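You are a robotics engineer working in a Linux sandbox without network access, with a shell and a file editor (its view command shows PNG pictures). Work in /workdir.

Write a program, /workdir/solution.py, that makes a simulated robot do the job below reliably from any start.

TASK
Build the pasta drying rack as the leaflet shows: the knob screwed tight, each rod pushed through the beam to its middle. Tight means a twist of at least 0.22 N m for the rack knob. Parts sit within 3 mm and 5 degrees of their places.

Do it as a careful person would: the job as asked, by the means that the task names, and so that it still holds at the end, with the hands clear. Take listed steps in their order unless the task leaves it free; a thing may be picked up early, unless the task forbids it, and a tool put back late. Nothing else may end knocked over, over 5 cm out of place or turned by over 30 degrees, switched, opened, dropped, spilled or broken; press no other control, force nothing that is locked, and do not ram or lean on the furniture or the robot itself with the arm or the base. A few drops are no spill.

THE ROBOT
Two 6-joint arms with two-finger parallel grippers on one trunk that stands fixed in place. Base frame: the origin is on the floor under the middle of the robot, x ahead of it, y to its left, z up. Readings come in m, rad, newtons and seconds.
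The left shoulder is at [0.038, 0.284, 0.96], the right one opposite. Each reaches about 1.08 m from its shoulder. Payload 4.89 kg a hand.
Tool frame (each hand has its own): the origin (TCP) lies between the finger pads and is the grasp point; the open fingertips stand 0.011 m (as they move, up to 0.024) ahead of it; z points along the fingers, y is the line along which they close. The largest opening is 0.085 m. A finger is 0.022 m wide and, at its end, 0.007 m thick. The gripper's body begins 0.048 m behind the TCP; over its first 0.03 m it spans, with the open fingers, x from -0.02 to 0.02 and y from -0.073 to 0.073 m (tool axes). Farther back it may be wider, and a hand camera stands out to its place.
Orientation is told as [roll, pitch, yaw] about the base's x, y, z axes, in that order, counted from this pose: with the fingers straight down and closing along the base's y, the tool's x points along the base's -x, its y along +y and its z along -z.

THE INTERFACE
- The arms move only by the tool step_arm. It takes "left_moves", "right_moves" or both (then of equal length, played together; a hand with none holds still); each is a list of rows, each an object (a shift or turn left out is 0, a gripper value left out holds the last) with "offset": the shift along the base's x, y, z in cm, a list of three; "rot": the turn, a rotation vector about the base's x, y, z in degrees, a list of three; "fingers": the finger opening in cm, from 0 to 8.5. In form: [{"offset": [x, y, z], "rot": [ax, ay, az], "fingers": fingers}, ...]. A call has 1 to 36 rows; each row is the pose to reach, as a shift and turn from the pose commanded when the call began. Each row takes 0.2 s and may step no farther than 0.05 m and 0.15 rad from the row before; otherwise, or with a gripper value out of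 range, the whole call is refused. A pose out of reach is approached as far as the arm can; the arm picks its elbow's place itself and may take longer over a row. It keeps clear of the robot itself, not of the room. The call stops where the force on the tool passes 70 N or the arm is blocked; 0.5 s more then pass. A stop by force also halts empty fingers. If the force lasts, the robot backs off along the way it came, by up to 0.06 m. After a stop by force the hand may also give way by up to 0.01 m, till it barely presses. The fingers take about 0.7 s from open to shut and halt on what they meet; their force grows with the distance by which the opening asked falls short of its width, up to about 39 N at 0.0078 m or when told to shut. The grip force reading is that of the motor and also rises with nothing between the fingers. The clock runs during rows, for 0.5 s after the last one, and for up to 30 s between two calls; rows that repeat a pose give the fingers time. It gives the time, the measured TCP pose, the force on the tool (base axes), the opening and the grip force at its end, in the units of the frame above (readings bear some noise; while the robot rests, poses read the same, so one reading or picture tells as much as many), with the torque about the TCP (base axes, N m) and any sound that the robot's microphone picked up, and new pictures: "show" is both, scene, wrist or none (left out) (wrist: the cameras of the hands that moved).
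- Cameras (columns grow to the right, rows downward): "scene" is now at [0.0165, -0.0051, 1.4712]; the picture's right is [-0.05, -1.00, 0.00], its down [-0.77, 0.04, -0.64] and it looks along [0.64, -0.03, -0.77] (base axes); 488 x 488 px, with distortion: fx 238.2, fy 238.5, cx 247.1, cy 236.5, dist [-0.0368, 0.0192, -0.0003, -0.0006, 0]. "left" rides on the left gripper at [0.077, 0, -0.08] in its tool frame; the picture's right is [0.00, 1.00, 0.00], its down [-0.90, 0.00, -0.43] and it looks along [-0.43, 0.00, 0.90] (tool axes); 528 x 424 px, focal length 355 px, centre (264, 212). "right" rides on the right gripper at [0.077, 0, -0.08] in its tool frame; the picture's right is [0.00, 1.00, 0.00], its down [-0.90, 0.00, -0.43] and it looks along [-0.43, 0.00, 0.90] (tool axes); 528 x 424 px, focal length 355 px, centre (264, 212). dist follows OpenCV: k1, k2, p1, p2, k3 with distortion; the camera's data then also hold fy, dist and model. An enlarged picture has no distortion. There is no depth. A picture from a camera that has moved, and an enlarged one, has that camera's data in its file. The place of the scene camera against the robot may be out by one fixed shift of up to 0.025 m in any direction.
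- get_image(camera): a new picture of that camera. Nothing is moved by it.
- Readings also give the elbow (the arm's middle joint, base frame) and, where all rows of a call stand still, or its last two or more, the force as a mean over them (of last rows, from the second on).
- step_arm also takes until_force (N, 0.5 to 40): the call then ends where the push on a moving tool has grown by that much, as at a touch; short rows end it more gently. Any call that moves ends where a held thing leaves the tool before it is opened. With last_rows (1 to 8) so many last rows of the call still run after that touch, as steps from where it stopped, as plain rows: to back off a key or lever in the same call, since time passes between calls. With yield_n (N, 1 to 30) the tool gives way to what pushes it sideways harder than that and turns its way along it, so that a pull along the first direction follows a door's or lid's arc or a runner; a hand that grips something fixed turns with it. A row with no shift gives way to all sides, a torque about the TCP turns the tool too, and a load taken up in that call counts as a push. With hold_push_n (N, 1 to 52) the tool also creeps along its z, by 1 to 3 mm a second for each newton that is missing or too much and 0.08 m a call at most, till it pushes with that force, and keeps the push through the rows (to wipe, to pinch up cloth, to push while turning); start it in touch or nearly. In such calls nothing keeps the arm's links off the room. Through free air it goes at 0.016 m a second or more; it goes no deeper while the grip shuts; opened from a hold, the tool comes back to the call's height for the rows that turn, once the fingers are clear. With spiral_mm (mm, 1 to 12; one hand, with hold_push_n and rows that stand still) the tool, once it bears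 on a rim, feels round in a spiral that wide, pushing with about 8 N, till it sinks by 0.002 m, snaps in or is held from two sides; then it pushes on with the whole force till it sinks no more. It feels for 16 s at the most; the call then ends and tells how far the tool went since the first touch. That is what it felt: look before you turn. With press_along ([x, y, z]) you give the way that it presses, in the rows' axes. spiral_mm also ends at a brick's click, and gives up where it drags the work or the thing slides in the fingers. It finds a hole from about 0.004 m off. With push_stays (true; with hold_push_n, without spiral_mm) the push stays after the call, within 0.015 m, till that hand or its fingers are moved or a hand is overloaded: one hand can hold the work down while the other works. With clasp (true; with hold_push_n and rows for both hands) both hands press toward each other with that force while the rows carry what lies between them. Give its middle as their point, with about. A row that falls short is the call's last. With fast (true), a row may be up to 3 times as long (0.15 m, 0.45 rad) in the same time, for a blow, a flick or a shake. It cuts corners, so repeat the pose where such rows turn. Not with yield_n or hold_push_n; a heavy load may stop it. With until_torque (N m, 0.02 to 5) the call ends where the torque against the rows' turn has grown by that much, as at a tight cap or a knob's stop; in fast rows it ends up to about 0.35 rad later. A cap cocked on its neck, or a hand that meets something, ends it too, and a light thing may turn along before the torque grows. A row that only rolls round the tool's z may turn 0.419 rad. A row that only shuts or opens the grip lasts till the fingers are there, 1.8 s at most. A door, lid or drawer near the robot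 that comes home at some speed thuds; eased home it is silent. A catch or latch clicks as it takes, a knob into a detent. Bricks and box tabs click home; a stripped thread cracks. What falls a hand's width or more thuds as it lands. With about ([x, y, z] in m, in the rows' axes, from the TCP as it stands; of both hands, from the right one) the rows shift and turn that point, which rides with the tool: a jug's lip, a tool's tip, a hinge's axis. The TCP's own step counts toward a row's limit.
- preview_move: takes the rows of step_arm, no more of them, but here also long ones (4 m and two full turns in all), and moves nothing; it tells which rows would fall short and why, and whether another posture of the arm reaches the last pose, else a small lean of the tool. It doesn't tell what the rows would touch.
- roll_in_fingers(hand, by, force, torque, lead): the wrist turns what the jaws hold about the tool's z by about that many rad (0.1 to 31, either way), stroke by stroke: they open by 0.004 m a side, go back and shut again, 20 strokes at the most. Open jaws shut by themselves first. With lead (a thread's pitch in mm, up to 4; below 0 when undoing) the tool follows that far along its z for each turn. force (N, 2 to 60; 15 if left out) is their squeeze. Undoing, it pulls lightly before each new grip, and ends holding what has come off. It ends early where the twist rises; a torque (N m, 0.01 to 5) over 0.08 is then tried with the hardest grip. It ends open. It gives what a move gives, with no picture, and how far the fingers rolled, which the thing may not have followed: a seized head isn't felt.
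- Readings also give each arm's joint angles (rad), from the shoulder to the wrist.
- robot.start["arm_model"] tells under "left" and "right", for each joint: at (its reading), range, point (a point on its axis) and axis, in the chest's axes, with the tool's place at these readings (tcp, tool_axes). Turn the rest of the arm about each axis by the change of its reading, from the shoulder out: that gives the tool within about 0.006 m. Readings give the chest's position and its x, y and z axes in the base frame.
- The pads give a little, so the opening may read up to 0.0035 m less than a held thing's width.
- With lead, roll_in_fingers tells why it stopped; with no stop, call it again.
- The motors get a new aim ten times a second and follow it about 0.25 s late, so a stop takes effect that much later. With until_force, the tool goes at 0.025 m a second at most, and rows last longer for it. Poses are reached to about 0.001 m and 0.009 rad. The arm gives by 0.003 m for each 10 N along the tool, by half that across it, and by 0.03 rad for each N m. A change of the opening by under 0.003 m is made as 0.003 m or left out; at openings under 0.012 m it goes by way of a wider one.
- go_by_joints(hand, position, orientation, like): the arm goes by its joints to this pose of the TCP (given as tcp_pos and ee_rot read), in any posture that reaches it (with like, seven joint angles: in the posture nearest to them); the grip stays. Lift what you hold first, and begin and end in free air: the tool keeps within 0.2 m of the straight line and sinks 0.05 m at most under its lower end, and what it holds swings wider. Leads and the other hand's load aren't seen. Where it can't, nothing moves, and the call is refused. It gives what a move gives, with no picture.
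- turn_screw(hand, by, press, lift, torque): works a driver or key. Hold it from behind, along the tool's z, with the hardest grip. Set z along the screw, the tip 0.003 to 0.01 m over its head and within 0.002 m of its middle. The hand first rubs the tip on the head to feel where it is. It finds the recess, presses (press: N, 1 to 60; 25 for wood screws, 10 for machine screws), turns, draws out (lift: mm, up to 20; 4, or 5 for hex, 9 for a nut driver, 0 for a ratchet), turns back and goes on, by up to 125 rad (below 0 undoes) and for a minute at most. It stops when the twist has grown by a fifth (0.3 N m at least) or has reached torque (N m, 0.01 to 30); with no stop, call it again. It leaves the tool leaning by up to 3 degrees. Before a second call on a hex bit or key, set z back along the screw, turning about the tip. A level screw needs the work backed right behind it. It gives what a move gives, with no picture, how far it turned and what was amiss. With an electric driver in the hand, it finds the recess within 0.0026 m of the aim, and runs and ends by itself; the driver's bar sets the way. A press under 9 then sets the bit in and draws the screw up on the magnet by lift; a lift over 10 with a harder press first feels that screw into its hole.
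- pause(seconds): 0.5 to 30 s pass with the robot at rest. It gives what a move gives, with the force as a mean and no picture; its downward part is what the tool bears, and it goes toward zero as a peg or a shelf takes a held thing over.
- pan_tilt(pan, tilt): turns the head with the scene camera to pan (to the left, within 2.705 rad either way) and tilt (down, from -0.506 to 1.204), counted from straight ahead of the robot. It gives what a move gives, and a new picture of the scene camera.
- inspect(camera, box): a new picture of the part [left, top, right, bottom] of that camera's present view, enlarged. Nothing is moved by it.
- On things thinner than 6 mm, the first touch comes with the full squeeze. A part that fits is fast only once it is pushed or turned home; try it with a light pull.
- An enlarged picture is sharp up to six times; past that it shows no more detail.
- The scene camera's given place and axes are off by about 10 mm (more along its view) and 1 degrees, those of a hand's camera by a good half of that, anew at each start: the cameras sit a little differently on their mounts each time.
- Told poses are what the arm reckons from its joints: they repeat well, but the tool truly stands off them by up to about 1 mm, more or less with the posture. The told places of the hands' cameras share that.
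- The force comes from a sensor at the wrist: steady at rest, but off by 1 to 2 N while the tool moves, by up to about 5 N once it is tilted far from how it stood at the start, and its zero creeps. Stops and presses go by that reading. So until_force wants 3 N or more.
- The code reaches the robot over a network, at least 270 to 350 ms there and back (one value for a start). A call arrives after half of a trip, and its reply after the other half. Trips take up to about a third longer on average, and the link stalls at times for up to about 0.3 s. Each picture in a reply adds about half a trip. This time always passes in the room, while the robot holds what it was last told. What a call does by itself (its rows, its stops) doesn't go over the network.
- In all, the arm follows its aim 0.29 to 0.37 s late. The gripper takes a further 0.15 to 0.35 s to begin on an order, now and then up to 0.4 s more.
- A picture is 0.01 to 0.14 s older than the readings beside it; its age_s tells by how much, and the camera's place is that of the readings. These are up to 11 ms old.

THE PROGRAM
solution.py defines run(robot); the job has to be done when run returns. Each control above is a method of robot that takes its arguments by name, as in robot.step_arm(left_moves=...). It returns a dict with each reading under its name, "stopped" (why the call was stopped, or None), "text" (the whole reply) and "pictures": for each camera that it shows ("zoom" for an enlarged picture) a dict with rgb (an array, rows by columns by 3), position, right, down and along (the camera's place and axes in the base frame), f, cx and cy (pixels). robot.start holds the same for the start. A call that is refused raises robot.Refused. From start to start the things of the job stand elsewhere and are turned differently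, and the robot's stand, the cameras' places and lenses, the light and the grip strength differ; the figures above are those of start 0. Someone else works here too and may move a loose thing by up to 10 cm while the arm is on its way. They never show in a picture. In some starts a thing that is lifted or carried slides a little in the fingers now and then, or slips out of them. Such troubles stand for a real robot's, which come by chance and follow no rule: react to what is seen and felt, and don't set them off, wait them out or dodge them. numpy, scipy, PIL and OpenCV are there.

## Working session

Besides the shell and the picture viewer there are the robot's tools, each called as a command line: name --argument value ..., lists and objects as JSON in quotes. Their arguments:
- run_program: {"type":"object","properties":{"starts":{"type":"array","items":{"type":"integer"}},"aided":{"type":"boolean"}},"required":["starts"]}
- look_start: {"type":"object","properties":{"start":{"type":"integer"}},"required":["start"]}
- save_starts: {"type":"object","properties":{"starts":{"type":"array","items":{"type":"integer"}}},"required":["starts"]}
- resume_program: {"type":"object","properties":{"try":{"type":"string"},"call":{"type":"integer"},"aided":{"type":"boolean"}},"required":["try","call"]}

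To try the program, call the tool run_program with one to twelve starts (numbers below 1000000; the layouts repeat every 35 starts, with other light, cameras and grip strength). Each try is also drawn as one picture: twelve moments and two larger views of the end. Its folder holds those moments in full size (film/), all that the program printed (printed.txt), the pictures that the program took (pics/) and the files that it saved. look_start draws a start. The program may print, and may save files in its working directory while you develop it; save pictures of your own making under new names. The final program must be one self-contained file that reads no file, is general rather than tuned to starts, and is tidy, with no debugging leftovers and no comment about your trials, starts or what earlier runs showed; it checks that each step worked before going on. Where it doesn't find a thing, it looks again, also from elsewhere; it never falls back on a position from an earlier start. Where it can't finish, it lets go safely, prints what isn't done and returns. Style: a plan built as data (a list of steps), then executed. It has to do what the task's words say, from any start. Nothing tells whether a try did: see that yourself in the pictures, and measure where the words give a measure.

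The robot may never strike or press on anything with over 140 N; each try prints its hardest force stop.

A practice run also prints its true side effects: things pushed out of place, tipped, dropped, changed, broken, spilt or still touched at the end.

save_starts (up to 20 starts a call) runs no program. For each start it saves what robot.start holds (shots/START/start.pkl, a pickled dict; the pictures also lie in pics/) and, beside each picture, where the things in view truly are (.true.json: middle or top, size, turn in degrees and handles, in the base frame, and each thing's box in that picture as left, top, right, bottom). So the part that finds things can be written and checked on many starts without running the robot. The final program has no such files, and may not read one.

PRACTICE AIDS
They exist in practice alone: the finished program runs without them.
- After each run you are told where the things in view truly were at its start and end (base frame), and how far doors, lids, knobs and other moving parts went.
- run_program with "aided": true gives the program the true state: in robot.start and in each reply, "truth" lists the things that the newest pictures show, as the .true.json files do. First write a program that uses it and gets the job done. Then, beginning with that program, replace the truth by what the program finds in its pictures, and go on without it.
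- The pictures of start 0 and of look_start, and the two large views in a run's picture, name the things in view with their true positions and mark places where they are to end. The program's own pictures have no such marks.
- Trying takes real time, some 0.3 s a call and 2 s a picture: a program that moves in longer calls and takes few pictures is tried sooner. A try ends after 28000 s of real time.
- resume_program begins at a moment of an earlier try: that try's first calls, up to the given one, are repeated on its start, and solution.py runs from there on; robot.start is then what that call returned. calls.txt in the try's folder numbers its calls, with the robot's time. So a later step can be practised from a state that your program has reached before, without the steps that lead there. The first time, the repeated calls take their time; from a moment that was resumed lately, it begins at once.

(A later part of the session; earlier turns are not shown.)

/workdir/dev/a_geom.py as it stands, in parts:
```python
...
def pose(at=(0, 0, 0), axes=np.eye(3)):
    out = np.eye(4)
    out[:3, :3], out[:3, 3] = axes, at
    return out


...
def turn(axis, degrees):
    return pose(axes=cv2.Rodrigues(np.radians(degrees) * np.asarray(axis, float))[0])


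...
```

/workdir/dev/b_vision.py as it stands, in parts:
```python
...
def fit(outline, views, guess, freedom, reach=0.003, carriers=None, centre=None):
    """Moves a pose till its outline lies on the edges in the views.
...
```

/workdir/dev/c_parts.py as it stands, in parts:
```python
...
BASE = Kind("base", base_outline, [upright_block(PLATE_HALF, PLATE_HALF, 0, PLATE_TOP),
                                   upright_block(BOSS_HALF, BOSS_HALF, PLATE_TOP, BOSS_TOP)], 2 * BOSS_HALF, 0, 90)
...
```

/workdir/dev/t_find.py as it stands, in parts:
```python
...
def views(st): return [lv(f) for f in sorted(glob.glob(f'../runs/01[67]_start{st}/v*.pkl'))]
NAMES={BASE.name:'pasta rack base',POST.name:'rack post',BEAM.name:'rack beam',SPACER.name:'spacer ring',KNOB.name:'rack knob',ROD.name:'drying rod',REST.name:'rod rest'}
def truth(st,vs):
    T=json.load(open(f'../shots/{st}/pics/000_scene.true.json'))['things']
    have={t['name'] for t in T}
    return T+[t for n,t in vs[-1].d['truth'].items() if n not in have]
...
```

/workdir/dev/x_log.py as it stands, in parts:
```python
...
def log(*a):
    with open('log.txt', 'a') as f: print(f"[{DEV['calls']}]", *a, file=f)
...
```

```bash
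cd /workdir/dev; cat > t_f3.py <<'E'
from t_find import *
for st in range(20):
    vs=views(st); T=truth(st,vs); t=[t for t in T if t['name']=='pasta rack base'][0]
    B=pose((*t['centre'][:2],0.74))@turn(Z,t['yaw'])
    out=[]
    for v in (vs[1],vs[3]):
        f=fit(BASE.outline,[v],B,(0.01,0.01,0.01,0,0,2),0.007)
        out.append('%s S%.2f'%(np.round(1000*(f.pose[:3,3]-B[:3,3]),1),f.support))
    m=[l.split('mount')[1].strip() for l in open(glob.glob(f'../runs/01[67]_start{st}/log.txt')[0]) if 'mount' in l]
    print(st,'R',out[0],'L',out[1],'|',m[1][m[1].index('mm'):])
E
python t_f3.py
```

```text
0 R [-0.3 -2.6 -1.3] S0.99 L [-0.1 -0.1 -1.3] S0.99 | mm [-2.95  3.48 -2.58] deg [ 0.37 -0.25 -0.43]
1 R [-0.3  0.9 -1.1] S0.96 L [-0.9 -1.1 -1.7] S0.96 | mm [-1.75  0.85 -0.82] deg [-0.47 -0.16 -0.13]
2 R [ 1.1  0.2 -0.9] S0.89 L [ 1.9  1.3 -2.2] S0.85 | mm [-1.24  5.03 12.57] deg [ 0.43  0.43 -0.21]
3 R [-1.7 -0.8 -3.1] S0.99 L [-2.2  1.4 -2.6] S0.99 | mm [-3.67  0.13  5.91] deg [ 0.26 -0.42 -0.01]
4 R [-0.9 -0.7 -1.8] S1.00 L [-0.3 -2.1 -1.3] S1.00 | mm [ 4.64 -0.33  8.13] deg [ 0.19 -0.1  -0.1 ]
5 R [-2.5  0.2 -1.5] S1.00 L [-3.1 -0.9 -2.9] S1.00 | mm [-1.72 -5.5   6.5 ] deg [ 0.03 -0.19 -0.03]
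6 R [-1.9  0.2 -1.2] S0.99 L [ 0.1 -1.  -1.5] S0.99 | mm [ 1.81 -1.17  2.43] deg [ 0.31 -0.14  0.24]
7 R [-0.  -0.4 -1.8] S0.98 L [-1.1  0.9 -0.8] S0.98 | mm [-0.47  4.77  2.33] deg [-0.07 -0.25 -0.44]
8 R [ 0.2  0.9 -0.5] S1.00 L [-0.7  1.7 -1.5] S1.00 | mm [2.04 0.15 6.13] deg [-0.21 -0.25  0.66]
9 R [-0.6  1.9 -2.1] S0.99 L [ 1.5 -0.1 -1.5] S0.99 | mm [ 2.23  2.49 -2.31] deg [0.37 0.43 0.09]
10 R [-1.1 -1.2 -1. ] S0.98 L [-3.4  0.2  0.5] S0.97 | mm [-0.6   5.85 -1.26] deg [-0.48  0.05 -0.27]
11 R [-0.9 -0.3 -1. ] S0.98 L [ 0.8  0.1 -0.6] S0.99 | mm [-3.05  0.7  11.23] deg [ 0.08 -0.19 -0.49]
12 R [ 0.  -0.9 -1.6] S0.98 L [-2.6 -1.5 -2.8] S0.97 | mm [ 1.52 -0.46 -3.56] deg [-0.4  -0.03 -0.36]
13 R [ 0.2 -1.  -0.4] S1.00 L [ 1.1  1.2 -0.8] S1.00 | mm [-0.76  1.98 -8.46] deg [ 0.21 -0.22  0.13]
14 R [-2.5  0.4 -4. ] S1.00 L [-3.3  2.4 -1.6] S0.99 | mm [ -5.94   1.32 -10.72] deg [ 0.68 -0.14 -0.41]
15 R [-2.9  1.1 -4.1] S0.97 L [-0.4 -1.8 -0.8] S0.99 | mm [ 2.33  2.37 -7.71] deg [ 0.1   0.82 -0.6 ]
16 R [-0.9  0.4 -1.2] S1.00 L [ 0.2 -1.1 -1.5] S1.00 | mm [-0.33  5.36 -1.72] deg [-0.27 -0.05 -0.76]
17 R [ 0.3  0.1 -1.7] S1.00 L [-0.1  1.3 -0.1] S1.00 | mm [ 5.59 -4.   -2.5 ] deg [0.28 0.01 0.41]
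18 R [-0.3  1.  -1.6] S0.87 L [-2.2 -0.4 -3.9] S0.92 | mm [-0.97 -3.02  9.3 ] deg [ 0.17 -0.31  0.93]
19 R [-1.1 -0.2 -0.9] S0.99 L [ 1.3  0.8 -1.8] S0.99 | mm [-1.21  0.77  0.43] deg [-0.14  0.1   0.49]
```

```bash
cd /workdir; grep -n "roll_in\|rolled\|stopped\|tool mm" runs/012_start0/log.txt | cut -c1-420 | head -20; grep -h "above\|down\|pressed\|top mm\|in hand\|grip mm\|foot" runs/009_start0/log.txt runs/01[01]_start0/log.txt | cut -c1-170; ls runs/016_start0; cat runs/016_start0/printed.txt | head; tail -3 runs/016_start0/calls.txt
```

```text
1:[125]     roll_in_fingers {'hand': 'left', 'by': 25, 'lead': 1.0, 'torque': 0.3, 'force': 15} t 300.0 at [ 0.7395 -0.0206  1.0465] F [-0.5 -0.4 -0.8] M [ 0.05 -0.08  0.  ] o 0.0493 0.0  fingers rolled: 18.326 strokes: 7
24:fingers rolled: 18.326
26:[125] tool mm [ 739.62  -21.43 1046.73] deg [-179.15  -15.27   -1.14]
30:[127]     roll_in_fingers {'hand': 'left', 'by': 25, 'lead': 1.0, 'torque': 0.3, 'force': 15} t 367.0 at [ 0.7395 -0.0194  1.0452] F [-0.2 -0.8  0.3] M [ 0.09 -0.04  0.02] o 0.0496 0.1  fingers rolled: 15.708 strokes: 6
53:fingers rolled: 15.708
55:[127] tool mm [ 739.59  -18.35 1045.03] deg [179.1   15.65   0.59]
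59:[129]     roll_in_fingers {'hand': 'left', 'by': 25, 'lead': 1.0, 'torque': 0.3, 'force': 15} t 404.5 at [ 0.7392 -0.0195  1.0461] F [-0.4 -0.4  0. ] M [ 0.06 -0.06  0.01] o 0.0504 0.0 the twist at the wrist rose to the torque asked for fingers rolled: 4.067 strokes: 4
82:fingers rolled: 4.067
84:stopped: the twist at the wrist rose to the torque asked for
85:[129] tool mm [ 739.03  -20.7  1046.63] deg [-24.8  177.5    1.02]
[24] grip mm [110.06   0.    15.7 ] deg [ -0.   179.95  -0.  ]
[25] in hand post mm [110.06  -0.12  15.36] deg [  0.05 179.79  -0.04]
[28] in hand post mm [110.06  -0.19  14.75] deg [  -0.13 -179.91    0.06]
[37] grip mm [ 0.17  0.   40.92] deg [  -0.   -179.84   -0.  ]
[38] in hand base mm [ 0.27  0.03 40.64] deg [  0.31 179.95   0.01]
[41] in hand base mm [ 0.27  0.01 40.64] deg [  0.1  179.94  -0.03]
[50] grip mm [56.58  0.   77.98] deg [  0.   135.07   0.  ]
[51] in hand post mm [56.38 -0.23 78.23] deg [  0.21 134.53   0.05]
[55] in hand post mm [56.31 -0.15 78.1 ] deg [  0.13 134.59   0.02]
[57] foot in socket mm [-0.47  0.38 49.99] deg [-0.21  0.11 -0.21]
[63] foot in socket mm [-0.26  0.41 38.6 ] deg [-0.26  0.1  -0.21]
[64] foot mm [ 0.6  -0.18  6.58] deg [ 0.02 -0.18 -0.09]
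[65] foot in socket mm [ 0.51 -0.33  4.24] deg [-0.05  0.34 -0.05]
[66] foot mm [ 0.66 -0.24  6.11] deg [-0.03 -0.17 -0.17]
[67] foot mm [ 0.85 -0.25  6.14] deg [-0.03 -0.29 -0.17]
[68] foot in socket mm [ 0.73 -0.27  4.1 ] deg [-0.02  0.16 -0.02]
[76] grip mm [ 0.15  0.   31.82] deg [  0.   179.94   0.  ]
[77] in hand beam mm [-0.08  0.03 31.53] deg [  0.28 179.89   0.02]
[76] grip mm [ 3.45  0.   32.18] deg [  -0.   -170.08   -0.  ]
[77] in hand beam mm [ 3.41 -0.03 31.93] deg [  -0.12 -169.97    0.04]
[81] in hand beam mm [ 3.46 -0.05 31.91] deg [  -0.13 -169.88    0.03]
[84] top mm [739.09 -19.25 980.32] deg [ -0.13  -0.24 -50.48] vs base mm [ -0.8   -0.41 241.12] deg [ 0.05 -0.27 -0.7 ]
[86] above mm [-0.13 -0.34 49.93] deg [-0.09 -0.09  0.28]
[87] down mm [ 0.4  -0.04  1.23] deg [-0.09 -0.09  0.28]
[88] pressed mm [ 0.37 -0.05 -4.87] deg [ 0.02 -0.15  0.3 ]
[95] grip mm [-0.42 -0.   24.28] deg [ -0.   179.82   0.  ]
[96] in hand spacer mm [-0.48 -0.   24.05] deg [  0.   179.84  -0.06]
[100] in hand spacer mm [-0.52 -0.01 24.07] deg [  0.   179.81  -0.04]
[103] top mm [738.83 -18.92 981.69] deg [  0.19  -0.05 -50.15] vs base mm [ -1.22  -0.4  242.49] deg [ 0.25  0.03 -0.37]
[105] above mm [-0.24 -0.05 19.65] deg [0.09 0.15 0.03]
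[106] down mm [-0.34 -0.46  0.35] deg [0.09 0.15 0.03]
[113] grip mm [ 0.18 -0.   27.92] deg [   0.   -179.85   -0.  ]
[114] in hand knob mm [ 0.02 -0.02 27.68] deg [  -0.   -179.91   -0.  ]
[118] in hand knob mm [-0.01 -0.   27.74] deg [   0.   -179.84    0.05]
[121] top mm [739.04 -19.2  981.58] deg [  0.45   0.05 -50.15] vs base mm [ -0.87  -0.41 242.38] deg [ 0.43  0.22 -0.38]
[123] above mm [-0.1  -0.67 11.92] deg [-0.3  -0.03 -0.11]
[124] down mm [-0.58 -0.57  6.92] deg [-0.3  -0.03 -0.11]
calls.txt
f009_001_.jpg
f009_002_.jpg
f018_003_.jpg
f018_004_.jpg
film
film.png
log.txt
pics
printed.txt
solution.py
v020.pkl
v022.pkl
v025.pkl
v027.pkl
1.00 1.00 26 55.5 s step_arm
27 55.8 s get_image
28 61.5 s step_arm
```

```bash
cd /workdir; ls -la . dev; cat dev/a_geom.py dev/b_vision.py
```

```text
.:
total 84
drwxr-xr-x  7 agent agent  4096 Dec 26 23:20 .
drwxr-xr-x 22 root  root   4096 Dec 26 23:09 ..
drwxr-xr-x  2 agent agent  4096 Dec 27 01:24 dev
drwxr-xr-x  2 agent agent  4096 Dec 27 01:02 pics
drwxr-xr-x 39 agent agent  4096 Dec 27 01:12 runs
drwxr-xr-x 22 agent agent  4096 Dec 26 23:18 shots
-rw-r--r--  1 agent agent 54405 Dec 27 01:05 solution.py
drwxr-xr-x  3 agent agent  4096 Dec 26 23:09 start0

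dev:
total 184
drwxr-xr-x 2 agent agent  4096 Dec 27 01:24 .
drwxr-xr-x 7 agent agent  4096 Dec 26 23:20 ..
-rw-r--r-- 1 agent agent  1783 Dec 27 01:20 a_geom.py
-rw-r--r-- 1 agent agent   218 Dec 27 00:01 b.sh
-rw-r--r-- 1 agent agent  9549 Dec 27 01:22 b_vision.py
-rw-r--r-- 1 agent agent   419 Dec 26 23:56 build.py
-rw-r--r-- 1 agent agent 11523 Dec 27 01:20 c_parts.py
-rw-r--r-- 1 agent agent  5040 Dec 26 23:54 d_arm.py
-rw-r--r-- 1 agent agent  3352 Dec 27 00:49 devlib.py
-rw-r--r-- 1 agent agent  2374 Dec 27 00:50 dry.py
-rw-r--r-- 1 agent agent  8575 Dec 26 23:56 e_hand.py
-rw-r--r-- 1 agent agent  3986 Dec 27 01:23 f_find.py
-rw-r--r-- 1 agent agent  2016 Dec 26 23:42 fing.pkl
-rw-r--r-- 1 agent agent  1758 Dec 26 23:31 kin.py
-rw-r--r-- 1 agent agent  2285 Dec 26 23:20 lib0.py
-rw-r--r-- 1 agent agent  2508 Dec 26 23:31 lib1.py
-rw-r--r-- 1 agent agent   415 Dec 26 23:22 mont.py
-rw-r--r-- 1 agent agent  2830 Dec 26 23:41 mounts.pkl
-rw-r--r-- 1 agent agent   609 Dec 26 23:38 pm.py
-rw-r--r-- 1 agent agent  1804 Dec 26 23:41 t_cal.py
-rw-r--r-- 1 agent agent  3853 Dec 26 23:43 t_dims.py
-rw-r--r-- 1 agent agent   653 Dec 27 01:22 t_f2.py
-rw-r--r-- 1 agent agent   547 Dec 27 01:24 t_f3.py
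-rw-r--r-- 1 agent agent  1602 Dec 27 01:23 t_find.py
-rw-r--r-- 1 agent agent  3120 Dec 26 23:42 t_fing.py
-rw-r--r-- 1 agent agent   710 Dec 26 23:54 t_ik.py
-rw-r--r-- 1 agent agent   912 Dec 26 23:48 t_lay.py
-rw-r--r-- 1 agent agent   985 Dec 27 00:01 t_reach.py
-rw-r--r-- 1 agent agent  1024 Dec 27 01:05 t_reach2.py
-rw-r--r-- 1 agent agent  1789 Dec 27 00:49 t_rod.py
-rw-r--r-- 1 agent agent   867 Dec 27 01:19 t_top.py
-rw-r--r-- 1 agent agent   232 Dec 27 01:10 t_v.py
-rw-r--r-- 1 agent agent 15957 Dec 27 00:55 x_exp1.py
-rw-r--r-- 1 agent agent  2538 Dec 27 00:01 x_log.py
-rw-r--r-- 1 agent agent    51 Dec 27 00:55 x_run.py
-rw-r--r-- 1 agent agent   748 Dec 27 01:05 x_survey.py
"""Builds the pasta drying rack: base, post, beam, spacer ring, knob and six rods."""
from collections import namedtuple
from copy import copy

import cv2
import numpy as np
from scipy.spatial import ConvexHull
from scipy.spatial.transform import Rotation

# ---------------------------------------------------------------- poses

X, Y, Z = np.eye(3)
inv = np.linalg.inv
norm = np.linalg.norm


def pose(at=(0, 0, 0), axes=np.eye(3)):
    out = np.eye(4)
    out[:3, :3], out[:3, 3] = axes, at
    return out


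def shift(x=0.0, y=0.0, z=0.0):
    return pose((x, y, z))


def turn(axis, degrees):
    return pose(axes=cv2.Rodrigues(np.radians(degrees) * np.asarray(axis, float))[0])


def twist(six):
    """The pose with this shift (m) and rotation vector (rad)."""
    return pose(six[:3], cv2.Rodrigues(np.asarray(six[3:], float))[0])


def rotvec(axes):
    return Rotation.from_matrix(axes[:3, :3]).as_rotvec()


def apply(frame, points):
    return np.asarray(points, float) @ frame[:3, :3].T + frame[:3, 3]


def gap(a, b):
    """Distance (m) and angle (degrees) between two poses."""
    return norm(a[:3, 3] - b[:3, 3]), np.degrees(norm(rotvec(a[:3, :3] @ b[:3, :3].T)))


def between(a, b, share):
    axes = cv2.Rodrigues(share * rotvec(b[:3, :3] @ a[:3, :3].T))[0] @ a[:3, :3]
    return pose(a[:3, 3] + share * (b[:3, 3] - a[:3, 3]), axes)


def heading(vector):
    return np.degrees(np.arctan2(vector[1], vector[0]))


def wrap(degrees, period=360):
    return (degrees + period / 2) % period - period / 2


DOWN = pose(axes=np.diag([-1.0, 1.0, -1.0]))


def hand_pose(at, yaw=0.0, pitch=0.0, roll=0.0):
    """Fingers down at a point; a pitch below zero points them ahead, along the yaw."""
    return pose(at) @ turn(Z, yaw) @ turn(Y, pitch) @ turn(X, roll) @ DOWN


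# ---------------------------------------------------------------- pictures

class View:
    """A picture and the pose of the camera that took it."""

    def __init__(self, picture, camera, tool=None, screens=()):
        self.rgb = picture["rgb"].astype(np.float32)
        self.smooth = cv2.GaussianBlur(self.rgb, (0, 0), 0.7)
        self.f = picture["f"]
        self.centre = np.array([picture["cx"], picture["cy"]]) - 0.5
        self.size = np.array(self.rgb.shape[1::-1])
        self.camera, self.tool, self.screens = camera, tool, list(screens)

    def pixels(self, points, frame=np.eye(4)):
        local = apply(inv(self.camera) @ frame, points)
        return self.centre + self.f * local[..., :2] / np.maximum(local[..., 2:], 1e-3)

    def holds(self, pixels, margin=3):
        return np.all((pixels > margin) & (pixels < self.size - 1 - margin), axis=-1)

    def colours(self, pixels):
        flat = np.asarray(pixels, np.float32).reshape(len(pixels), -1, 2)
        out = cv2.remap(self.smooth, flat, None, cv2.INTER_LINEAR, borderMode=cv2.BORDER_REPLICATE)
        return out.reshape(np.shape(pixels)[:-1] + (3,))

    def behind(self, blocks):
        """The same view, with what these blocks hide left out."""
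        out = copy(self)
        out.screens = self.screens + list(blocks)
        return out

    def sees(self, points):
        """Which of these points lie in the picture and behind no screen."""
        return self.holds(self.pixels(points)) & ~hidden(points, self.camera[:3, 3], self.screens)


Block = namedtuple("Block", "frame half")


def block(low, high):
    low, high = np.minimum(low, high), np.maximum(low, high)
    return Block(pose((low + high) / 2), (high - low) / 2)


def placed(frame, blocks, grow=0.0):
    return [Block(frame @ b.frame, b.half + grow) for b in blocks]


def hidden(points, eye, blocks):
    """For each point: does the line of sight pass through one of the blocks?"""
    out = np.zeros(len(points), bool)
    for frame, half in blocks:
        back = inv(frame)
        start = apply(back, eye)
        way = apply(back, points) - start
        way[np.abs(way) < 1e-9] = 1e-9
        a, b = (-half - start) / way, (half - start) / way
        enter, leave = np.minimum(a, b).max(1), np.maximum(a, b).min(1)
        out |= (enter < leave) & (enter < 1) & (leave > 0)
    return out


# ---------------------------------------------------------------- outlines and their fit

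def line(a, b, spacing=0.002, inset=0.0012):
    """Points and tangents along a straight edge, without its very ends."""
    a, b = np.array(a, float), np.array(b, float)
    length = norm(b - a)
    way = (b - a) / length
    inset = min(inset, length / 4)
    steps = np.linspace(inset, length - inset, max(2, int(length / spacing)))
    return np.hstack([a + steps[:, None] * way, np.tile(way, (len(steps), 1))])


def circle(centre, radius, u=X, v=Y, count=28):
    angles = (np.arange(count) + 0.5) * 2 * np.pi / count
    cos, sin = np.cos(angles)[:, None], np.sin(angles)[:, None]
    return np.hstack([np.asarray(centre) + radius * (cos * u + sin * v), cos * v - sin * u])


def square(half, z, spacing=0.002):
    corners = [(half, half, z), (-half, half, z), (-half, -half, z), (half, -half, z)]
    return np.vstack([line(corners[k - 1], corners[k], spacing) for k in range(4)])


def box_edges(low, high, eye, spacing=0.004):
    """The edges of a box that border on a face which the eye sees at not too flat an angle."""
    ends = np.array([low, high], float)
    reach = norm(eye - ends.mean(0))
    facing = np.array([ends[0] - eye, eye - ends[1]]) / reach
    out = []
    for along in range(3):
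        i, j = (along + 1) % 3, (along + 2) % 3
        for m in range(2):
            for n in range(2):
                if max(facing[m, i], facing[n, j]) > 0.1:
                    a = ends[0].copy()
                    a[i], a[j] = ends[m, i], ends[n, j]
                    b = a.copy()
                    b[along] = ends[1, along]
                    out.append(line(a, b, spacing))
    return np.vstack(out)


def flanks(a, b, radius, eye, spacing=0.002):
    """The two lines that bound a cylinder as the eye sees it."""
    a, b = np.array(a, float), np.array(b, float)
    way = (b - a) / norm(b - a)
    toward = eye - a - (eye - a) @ way * way
    cos = min(1.0, radius / norm(toward))
    toward /= norm(toward)
    side = np.cross(way, toward) * np.sqrt(1 - cos ** 2)
    return np.vstack([line(a + radius * (cos * toward + s * side), b + radius * (cos * toward + s * side), spacing)
                      for s in (1, -1)])


def facing_arc(ring, centre, eye, least=0.15):
    """The part of a circle on a cylinder that looks toward the eye."""
    out, sight = ring[:, :3] - centre, eye - ring[:, :3]
    return ring[np.sum(out * sight, 1) > least * norm(out, axis=1) * norm(sight, axis=1)]


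Match = namedtuple("Match", "points normals targets weights")


def edge_strength(view, pixels, normals, offsets):
    """How sharply the colour changes across each edge sample, at these offsets from it."""
    along = normals[:, ::-1] * (1, -1)
    grid = (pixels[:, None, None] + offsets[None, :, None, None] * normals[:, None, None]
            + np.array([-1.5, 0, 1.5])[None, None, :, None] * along[:, None, None])
    profile = view.colours(grid).mean(2)
    change = norm(np.gradient(profile, offsets, axis=1), axis=2)
    return change / (30 + profile.mean((1, 2))[:, None]) * 100


def visible_outline(view, outline, frame):
    """Points of the outline that the view shows, their pixels and their normals in the picture."""
    edges = outline(apply(inv(frame), view.camera[:3, 3]))
    points = edges[:, :3]
    pixels = view.pixels(points, frame)
    along = view.pixels(points + 1e-4 * edges[:, 3:], frame) - pixels
    keep = view.sees(apply(frame, points)) & (norm(along, axis=1) > 1e-9)
    along = along[keep] / norm(along[keep], axis=1)[:, None]
    return points[keep], pixels[keep], along[:, ::-1] * (1, -1)


def match(view, outline, frame, reach):
    """For each outline point the nearest clear edge in the picture, within reach (pixels)."""
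    points, pixels, normals = visible_outline(view, outline, frame)
    if not len(points):
        return Match(points, normals, pixels, np.zeros(0))
    offsets = np.arange(-np.ceil(reach) - 1, np.ceil(reach) + 1.1, 0.5)
    strength = edge_strength(view, pixels, normals, offsets)
    inner = strength[:, 1:-1]
    peaks = (inner >= strength[:, :-2]) & (inner > strength[:, 2:]) & (inner > 2.0)
    merit = peaks * np.sqrt(np.minimum(inner, 25)) * np.exp(-0.5 * (offsets[1:-1] / reach) ** 2)
    best, rows = merit.argmax(1) + 1, np.arange(len(points))
    before, top, after = (strength[rows, best + k] for k in (-1, 0, 1))
    found = offsets[best] + 0.25 * (before - after) / np.minimum(before - 2 * top + after, -1e-6)
    weights = (merit.max(1) > 0) * np.minimum(top / 8, 1)
    return Match(points, normals, pixels + np.clip(found, -reach - 1, reach + 1)[:, None] * normals, weights)


def misses(view, found, frame):
    return np.sum((view.pixels(found.points, frame) - found.targets) * found.normals, 1)


def pixels_per_metre(view, outline, frame):
    points = visible_outline(view, outline, frame)[0]
    return view.f / np.median(apply(inv(view.camera) @ frame, points)[:, 2]) if len(points) else view.f


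Fit = namedtuple("Fit", "pose support count")


def fit(outline, views, guess, freedom, reach=0.003, carriers=None, centre=None):
    """Moves a pose till its outline lies on the edges in the views.

    freedom is the expected spread of the pose about centre (or the guess) along and about its own axes, in m and
    degrees. With carriers, the pose counts from a frame that stood at these poses for the views.
    """
    spread = np.array(freedom, float) * [1, 1, 1, *[np.pi / 180] * 3]
    free = np.flatnonzero(spread)
    carriers = carriers or [np.eye(4)] * len(views)
    outlines = outline if isinstance(outline, list) else [outline] * len(views)
    centre = guess if centre is None else centre
    scales = [pixels_per_metre(v, o, c @ guess) for v, o, c in zip(views, outlines, carriers)]
    now = guess
    for share in (1, 0.7, 0.45, 0.3, 0.18, 0.1, 0.05, 0.05):
        reaches = [np.clip(share * reach * s, 1.5, 45) for s in scales]
        found = [match(v, o, c @ now, r) for v, o, c, r in zip(views, outlines, carriers, reaches)]
        weights = np.concatenate([m.weights for m in found])
        limits = np.concatenate([np.full(len(m.points), r) for m, r in zip(found, reaches)])
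        if np.count_nonzero(weights) < 8:
            return Fit(now, 0.0, len(weights))

        def residual(at):
            return np.concatenate([misses(v, m, c @ at) for v, m, c in zip(views, found, carriers)])

        for _ in range(3):
            miss = residual(now)
            slope = np.stack([(residual(now @ twist(1e-5 * np.eye(6)[k])) - miss) / 1e-5 for k in free], 1)
            trust = weights / (1 + (miss / (0.35 * limits)) ** 2) / (0.7 * limits) ** 2
            away = inv(centre) @ now
            away = np.r_[away[:3, 3], rotvec(away)][free]
            step = np.zeros(6)
            step[free] = -np.linalg.solve(slope.T @ (slope * trust[:, None]) + np.diag(spread[free] ** -2),
                                          slope.T @ (trust * miss) + away / spread[free] ** 2)
            now = now @ twist(step)
    backed = np.clip(2 * weights - 0.6, 0, 1) * (np.abs(residual(now)) < 0.8 * limits)
    return Fit(now, float(backed.mean()), len(weights))
```

```bash
cd /workdir; cat dev/c_parts.py dev/d_arm.py
```

```text
# ---------------------------------------------------------------- the parts
# Base, beam, spacer and knob count from the middle of their underside, the post from the middle of its foot
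# (x toward the stud), a rod from its middle (x along it).

PLATE_HALF, PLATE_TOP, BOSS_HALF, BOSS_TOP, SOCKET_HALF, SOCKET_FLOOR = 0.095, 0.020, 0.032, 0.036, 0.0124, 0.006
POST_HALF, POST_TOP, STUD_TOP, STUD_RADIUS = 0.012, 0.235, 0.277, 0.003
BEAM_HALF, BEAM_SIDE, BEAM_TOP, NOTCH_HALF, NOTCH_DEPTH = 0.14, 0.013, 0.030, 0.0123, 0.006
HOLES, HOLE_HEIGHT, HOLE_RADIUS, BORE_RADIUS = (0.04, -0.04, 0.08, -0.08, 0.12, -0.12), 0.017, 0.00535, 0.0035
SPACER_RADIUS, SPACER_TOP = 0.0125, 0.008
KNOB_RADIUS, KNOB_TOP, KNOB_FLAT, KNOB_BAND, KNOB_NECK = 0.017, 0.027, 0.013, (0.010, 0.023), 0.012
ROD_RADIUS, ROD_HALF, BAND_HALF, ROD_CHAMFER, ROD_FLAT = 0.005, 0.1201, 0.013, 0.0025, 0.0034
RAIL, RAIL_HALF, RAIL_TOP, BOARD, BOARD_TOP = (0.062, 0.078), 0.125, 0.017, (0.105, 0.121), 0.006


def base_outline(eye):
    return np.vstack([square(PLATE_HALF, PLATE_TOP, 0.005), square(BOSS_HALF, BOSS_TOP, 0.003),
                      square(SOCKET_HALF, BOSS_TOP, 0.0015)])


def post_outline(eye):
    body = box_edges((0, -POST_HALF, -POST_HALF), (POST_TOP, POST_HALF, POST_HALF), eye, 0.002)
    stud = flanks((POST_TOP + 0.002) * X, (STUD_TOP - 0.002) * X, STUD_RADIUS, eye)
    core = block((0.001, -0.011, -0.011), (POST_TOP - 0.001, 0.011, 0.011))
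    return np.vstack([body, stud[~hidden(stud[:, :3], eye, [core])]])


def beam_outline(eye):
    edges = box_edges((-BEAM_HALF, -BEAM_SIDE, 0), (BEAM_HALF, BEAM_SIDE, BEAM_TOP), eye, 0.003)
    out = [edges[(np.abs(edges[:, 0]) > NOTCH_HALF + 0.001) | (edges[:, 2] > NOTCH_DEPTH)]]
    if eye[2] - BEAM_TOP > 0.2 * norm(eye):
        out.append(circle((0, 0, BEAM_TOP), BORE_RADIUS, count=20))
    side = np.sign(eye[1]) * BEAM_SIDE
    for x in HOLES:
        if abs(eye[1]) - BEAM_SIDE > 0.3 * norm(eye - x * X):
            out.append(circle((x, side, HOLE_HEIGHT), HOLE_RADIUS, X, Z, 28))
    return np.vstack(out)


def spacer_outline(eye):
    return np.vstack([circle((0, 0, SPACER_TOP), SPACER_RADIUS, count=48), circle((0, 0, SPACER_TOP), BORE_RADIUS),
                      facing_arc(circle((0, 0, 0), SPACER_RADIUS, count=32), np.zeros(3), eye, 0.3)])


def knob_outline(eye):
    low, high = KNOB_BAND
    shoulder = circle((0, 0, high), KNOB_RADIUS, count=56)
    sight = eye - shoulder[:, :3]
    slope = shoulder[:, :3] * (1, 1, 0) / KNOB_RADIUS + Z
    out = [circle((0, 0, KNOB_TOP), KNOB_FLAT, count=32), shoulder[np.sum(slope * sight, 1) > 0],
           facing_arc(circle((0, 0, low), KNOB_RADIUS, count=48), low * Z, eye, 0.2)]
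    if norm(eye[:2]) > 0.4 * norm(eye):
        out.append(flanks(low * Z, high * Z, KNOB_RADIUS, eye, 0.001))
    return np.vstack(out)


def rod_outline(eye):
    end = ROD_HALF - ROD_CHAMFER
    out = [flanks(-end * X, end * X, ROD_RADIUS, eye, 0.004)]
    ring = circle((0, 0, 0), 1, Y, Z, 40)[:, :3]
    upper = ring @ eye - ROD_RADIUS > 0.4 * norm(eye[1:])
    for side in (1, -1):
        band, rim, flat = (circle(side * x * X, radius, Y, Z, 40)
                           for x, radius in ((BAND_HALF, ROD_RADIUS), (end, ROD_RADIUS), (ROD_HALF, ROD_FLAT)))
        sight = eye - flat[:, :3]
        chamfer = np.sum((ring * ROD_CHAMFER + side * (ROD_RADIUS - ROD_FLAT) * X) * sight, 1) > 0
        out += [band[upper], rim[upper & ~chamfer], flat[chamfer | (side * sight[:, 0] > 0.1 * norm(sight[0]))]]
    return np.vstack(out)


def rest_outline(eye):
    out = [line((side * x, -RAIL_HALF, RAIL_TOP), (side * x, RAIL_HALF, RAIL_TOP), 0.005) for side in (1, -1) for x in RAIL]
    for side in (1, -1):
        out.append(line((-RAIL[0], side * BOARD[1], BOARD_TOP), (RAIL[0], side * BOARD[1], BOARD_TOP), 0.005))
        out += [line((s * RAIL[0], side * RAIL_HALF, RAIL_TOP), (s * RAIL[1], side * RAIL_HALF, RAIL_TOP)) for s in (1, -1)]
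    return np.vstack(out)


def upright_block(half_x, half_y, bottom, top):
    return block((-half_x, -half_y, bottom), (half_x, half_y, top))


def lying_block(half, start, end):
    return block((start, -half, -half), (end, half, half))


# level: how high its own frame lies over the table; period: after how many degrees it looks the same (0: round)
Kind = namedtuple("Kind", "name outline blocks width level period")
BASE = Kind("base", base_outline, [upright_block(PLATE_HALF, PLATE_HALF, 0, PLATE_TOP),
                                   upright_block(BOSS_HALF, BOSS_HALF, PLATE_TOP, BOSS_TOP)], 2 * BOSS_HALF, 0, 90)
POST = Kind("post", post_outline, [lying_block(POST_HALF, 0, POST_TOP), lying_block(STUD_RADIUS, POST_TOP, STUD_TOP)],
            2 * POST_HALF, POST_HALF, 360)
BEAM = Kind("beam", beam_outline, [upright_block(BEAM_HALF, BEAM_SIDE, 0, BEAM_TOP)], 2 * BEAM_SIDE, 0, 180)
SPACER = Kind("spacer ring", spacer_outline, [upright_block(0.012, 0.012, 0, SPACER_TOP)], 2 * SPACER_RADIUS, 0, 0)
KNOB = Kind("knob", knob_outline, [upright_block(0.016, 0.016, 0, KNOB_TOP)], 2 * KNOB_RADIUS, 0, 0)
ROD = Kind("rod", rod_outline, [lying_block(ROD_RADIUS, -ROD_HALF, ROD_HALF)], 2 * ROD_RADIUS, RAIL_TOP, 180)
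REST = Kind("rod rest", rest_outline,
            [block((side * RAIL[0], -RAIL_HALF, 0), (side * RAIL[1], RAIL_HALF, RAIL_TOP)) for side in (1, -1)]
            + [block((-RAIL[0], side * BOARD[0], 0), (RAIL[0], side * BOARD[1], BOARD_TOP)) for side in (1, -1)], 0, 0, 180)


# ---------------------------------------------------------------- the gripper

OPEN = 0.085
PAD_HALF, PAD_LENGTH, PAD_THICK, PAD_CORNER, PAD_RUBBER = 0.011, 0.0376, 0.00667, 0.0048, 0.00157
NOMINAL_MOUNT = shift(0.077, 0, -0.0795) @ turn(Y, -25.45) @ turn(Z, 90)


def fingertip(opening):
    """How far the fingertips stand ahead of the TCP; they swing on an arc as they close."""
    return np.sqrt(0.05643 ** 2 - (opening / 2 - 0.00595) ** 2) - 0.0316


def pad_outline(opening):
    def outline(eye):
        out = []
        tip = fingertip(opening)
        corner = np.array([PAD_HALF - PAD_CORNER, 0, tip - PAD_CORNER])
        for side in (1, -1):
            def at(x, outward, back):
                return x, side * (opening / 2 + 0.00013 + outward), tip - back

            crest = flanks(corner + Y * side * (opening / 2 + 0.001), corner + Y * side * (opening / 2 + 0.0065),
                           PAD_CORNER, eye, 0.0004)
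            out += [crest[crest[:, 2] > corner[2]],
                    line(at(-PAD_HALF, 0, 0.006), at(-PAD_HALF, 0, 0.036), 0.001),
                    line(at(-0.006, 0, 0), at(0.006, 0, 0), 0.001),
                    line(at(-PAD_HALF, 0, PAD_LENGTH), at(-PAD_HALF, 0.0024, PAD_LENGTH), 0.0005),
                    line(at(PAD_HALF, 0.002, PAD_LENGTH), at(PAD_HALF, PAD_THICK, PAD_LENGTH), 0.0004),
                    line(at(PAD_HALF, PAD_THICK, 0.005), at(PAD_HALF, PAD_THICK, 0.036), 0.001),
                    line(at(PAD_HALF, PAD_RUBBER, 0.005), at(PAD_HALF, PAD_RUBBER, 0.036), 0.001)]
        return np.vstack(out)
    return outline


def finger_screens(opening):
    """Blocks that cover the fingers in a picture."""
    tip, inner = fingertip(opening), opening / 2 - 0.0006
    return [block((-x, side * inner, back), (x, side * (inner + thick), front)) for side in (1, -1)
            for x, thick, back, front in ((0.0118, 0.0085, -0.03, tip + 0.0008), (0.009, 0.018, -0.04, tip - 0.005),
                                          (0.021, 0.04, -0.07, tip - 0.036))]


def hand_balls(opening):
    """Centres and radii of balls that fill the hand, in the tool frame."""
    tip, half = fingertip(opening), opening / 2
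    balls = [(0, 0, -0.075, 0.027), (0, 0, -0.11, 0.042), (0, 0, -0.15, 0.042), (0, 0, -0.19, 0.046),
             (0, 0, -0.242, 0.062), (0.077, 0, -0.09, 0.03), (0.045, 0, -0.11, 0.025)]
    for side in (1, -1):
        balls += [(x, side * (half + 0.0035), tip - back, 0.0035) for x in (-0.007, 0, 0.007) for back in (0.004, 0.01)]
        balls += [(x, side * (half + 0.007), tip - 0.021, 0.007) for x in (-0.005, 0.005)]
        balls += [(0, side * (half + 0.011), tip - 0.04, 0.013), (0, side * (half / 2 + 0.032), -0.062, 0.021)]
    return np.array(balls)


def carried(frames, balls):
    """The balls at each of these poses."""
    centres = np.einsum("...ij,bj->...bi", frames[..., :3, :3], balls[:, :3]) + frames[..., None, :3, 3]
    return np.concatenate([centres, np.broadcast_to(balls[:, 3:], centres.shape[:-1] + (1,))], -1)


def clearance(balls, blocks):
    """The least distance between any of the balls and any of the blocks."""
    least = np.full(balls.shape[:-2], np.inf)
    for frame, half in blocks:
        out = np.abs((balls[..., :3] - frame[:3, 3]) @ frame[:3, :3]) - half
        apart = norm(np.maximum(out, 0), axis=-1) + np.minimum(out.max(-1), 0) - balls[..., 3]
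        least = np.minimum(least, apart.min(-1))
    return least


def fill(blocks, spacing=0.015):
    """Points (balls of no size) over the faces of the blocks."""
    out = []
    for frame, half in blocks:
        grid = np.stack(np.meshgrid(*[np.linspace(-h, h, 2 + int(2 * h / spacing)) for h in half]), -1).reshape(-1, 3)
        out.append(apply(frame, grid))
    return np.pad(np.vstack(out), ((0, 0), (0, 1)))


def sweep(view, outline, frame, candidates, blur):
    """Of the candidate moves of a pose, the one that brings its outline nearest to edges in the view."""
    points, _, normals = visible_outline(view, outline, frame)
    if not len(points):
        return frame
    image = np.log(20 + cv2.GaussianBlur(view.rgb, (0, 0), 1.2))
    dx, dy = (cv2.Sobel(image, cv2.CV_32F, *way) / 8 for way in ((1, 0), (0, 1)))
    angles = np.arange(8) * np.pi / 8
    maps = np.stack([cv2.GaussianBlur(np.minimum(norm(dx * float(np.cos(a)) + dy * float(np.sin(a)), axis=2), 0.1),
                                      (0, 0), blur) for a in angles])
    which = np.round(np.arctan2(normals[:, 1], normals[:, 0]) / np.pi * 8).astype(int) % 8
    local = inv(view.camera) @ frame @ candidates
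    moved = np.einsum("cij,pj->cpi", local[:, :3, :3], points) + local[:, None, :3, 3]
    pixels = np.round(view.centre + view.f * moved[..., :2] / np.maximum(moved[..., 2:], 1e-3)).astype(int)
    inside = view.holds(pixels, 0)
    pixels *= inside[..., None]
    return frame @ candidates[np.argmax(np.sum(maps[which, pixels[..., 1], pixels[..., 0]] * inside, 1))]


def lattice(*ranges):
    """Poses on a grid: for each of x, y, z (m) and the turns about them (degrees) a half range and a step."""
    ranges = list(ranges) + [None] * (6 - len(ranges))
    axes = [np.zeros(1) if r is None else np.arange(-round(r[0] / r[1]), round(r[0] / r[1]) + 1) * r[1] for r in ranges]
    grid = np.stack(np.meshgrid(*axes), -1).reshape(-1, 6)
    out = np.tile(np.eye(4), (len(grid), 1, 1))
    out[:, :3, 3], out[:, :3, :3] = grid[:, :3], Rotation.from_rotvec(np.radians(grid[:, 3:])).as_matrix()
    return out


def find_mount(shots):
    """The camera's pose on the hand, from pictures of the empty fingers: (picture, opening) pairs."""
    views = [View(picture, NOMINAL_MOUNT) for picture, _ in shots]
    outlines = [pad_outline(opening) for _, opening in shots]
    tool = sweep(views[0], lambda eye: outlines[0](eye)[::2], np.eye(4), lattice(*[(0.024, 0.0015)] * 3), 2.0)
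    fitted = fit(outlines[0], views[:1], tool, (0.01, 0.01, 0.01, 1, 1, 1), 0.002)
    fitted = fit(outlines, views, fitted.pose, (0.01, 0.01, 0.01, 1, 1, 1), 0.0007)
    return inv(fitted.pose) @ NOMINAL_MOUNT, fitted.support


# ---------------------------------------------------------------- the arms

def spun(vectors, axis, angles):
    """Vectors turned about an axis, each by its angle."""
    cos, sin = np.cos(angles)[..., None], np.sin(angles)[..., None]
    return vectors * cos + np.cross(axis, vectors) * sin + axis * (vectors @ axis)[..., None] * (1 - cos)


def angle_about(axis, a, b):
    return np.arctan2(np.cross(a, b) @ axis, np.sum(a * b, -1) - (a @ axis) * (b @ axis))


class Arm:
    """The joints of one arm: from angles to poses, and back in the posture in which it starts."""

    def __init__(self, model, chest):
        self.joints = [k for k, axis in enumerate(model["axis"]) if norm(axis) > 0.5]
        self.zero, limits, points, axes = (np.array(model[key])[self.joints] for key in ("at", "range", "point", "axis"))
        self.low, self.high = (limits + (0.08, -0.08)).T
        self.low[2], self.low[4], self.high[4] = 0.3, 0.4, np.pi - 0.4
        self.points, self.axes = points + chest, axes / norm(axes, axis=1)[:, None]
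        self.tool = pose(model["tcp"] + np.array(chest), np.array(model["tool_axes"]).T)
        p, a = self.points, self.axes
        self.wrist = p[5] + (p[4] - p[5]) @ a[5] * a[5]
        links = [(2, p[2], p[3], 8), (3, p[3], p[4] + 0.1 * (p[4] - p[3]), 3), (4, p[4], self.wrist, 3)]
        self.links = [(k, np.pad(np.linspace(start, end, count), ((0, 0), (0, 1)), constant_values=0.058))
                      for k, start, end, count in links]

    def follow(self, angles):
        """The tool's poses at these rows of joint angles, and balls that fill the forearm and the wrist."""
        frames = [np.eye(4)]
        for point, axis, change in zip(self.points, self.axes, (angles - self.zero).T):
            joint = np.tile(np.eye(4), (len(angles), 1, 1))
            joint[:, :3, :3] = Rotation.from_rotvec(change[:, None] * axis).as_matrix()
            joint[:, :3, 3] = point - joint[:, :3, :3] @ point
            frames.append(frames[-1] @ joint)
        return frames[-1] @ self.tool, np.concatenate([carried(frames[k + 1], balls) for k, balls in self.links], 1)

    def solve(self, tools):
        """Joint angles for each of the tool's poses, and whether the arm reaches it."""
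        p, a = self.points, self.axes
        up, across = a[0], a[1]
        change = np.asarray(tools) @ inv(self.tool)
        wrist = change[:, :3, :3] @ self.wrist + change[:, :3, 3] - p[0]
        aside = across @ (self.wrist - p[0]) / norm(np.cross(wrist, up), axis=1)
        side = np.sign(angle_about(up, self.wrist - p[0], across))
        first = angle_about(up, across, wrist) + side * np.arccos(np.clip(aside, -1, 1))
        wrist, last_axis, mark = (spun(v, up, -first) for v in (wrist, change[:, :3, :3] @ a[5], change[:, :3, :3] @ a[4]))
        pitch = angle_about(across, a[4], np.cross(across, last_axis) * np.sign(np.cross(across, a[5]) @ a[4]))
        span = wrist + p[0] - spun(self.wrist - p[3], across, pitch) - p[1]
        upper, fore, span = (v - (v @ across)[..., None] * across for v in (p[2] - p[1], p[3] - p[2], span))
        cos = (np.sum(span ** 2, 1) - upper @ upper - fore @ fore) / (2 * norm(upper) * norm(fore))
        bend = angle_about(across, upper, fore)
        third = np.sign(bend) * np.arccos(np.clip(cos, -1, 1)) - bend
        second = angle_about(across, upper + spun(fore, across, third), span)
        fifth = angle_about(a[4], a[5], spun(last_axis, across, -pitch))
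        sixth = angle_about(a[5], a[4], spun(spun(mark, across, -pitch), a[4], -fifth))
        turns = [first, second, third * (a[2] @ across), (pitch - second - third) * (a[3] @ across), fifth, sixth]
        angles = self.low + (self.zero + np.stack(turns, 1) - self.low) % (2 * np.pi)
        return angles, np.all(angles <= self.high, 1) & (np.abs(cos) < 1)


def find_route(start, goal, free):
    """Joint angles from start to goal, by way of places in between where the straight way isn't free."""
    if free(start, goal):
        return [start, goal]
    chance = np.random.default_rng(0)
    trees = [[start]], [[goal]]
    for attempt in range(500):
        spread = (0.1 + attempt / 400) * np.array([0.6, 0.8, 1.2, 1.2, 0.6, 0.8])
        via = start + chance.uniform(-0.1, 1.1) * (goal - start) + chance.normal(size=6) * spread
        if not free(via, via):
            continue
        links = []
        for tree in trees:
            nearest = sorted(tree, key=lambda way: norm(way[-1] - via) + 0.2 * len(way))[:4]
            links.append(next((way + [via] for way in nearest if free(way[-1], via)), None))
        if all(links):
            way, short = links[0] + links[1][-2::-1], [0]
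            while short[-1] < len(way) - 1:
                short.append(next(k for k in range(len(way) - 1, short[-1], -1)
                                  if k == short[-1] + 1 or free(way[short[-1]], way[k])))
            return [way[k] for k in short]
        for tree, link in zip(trees, links):
            if link:
                tree.append(link)
    return None
```

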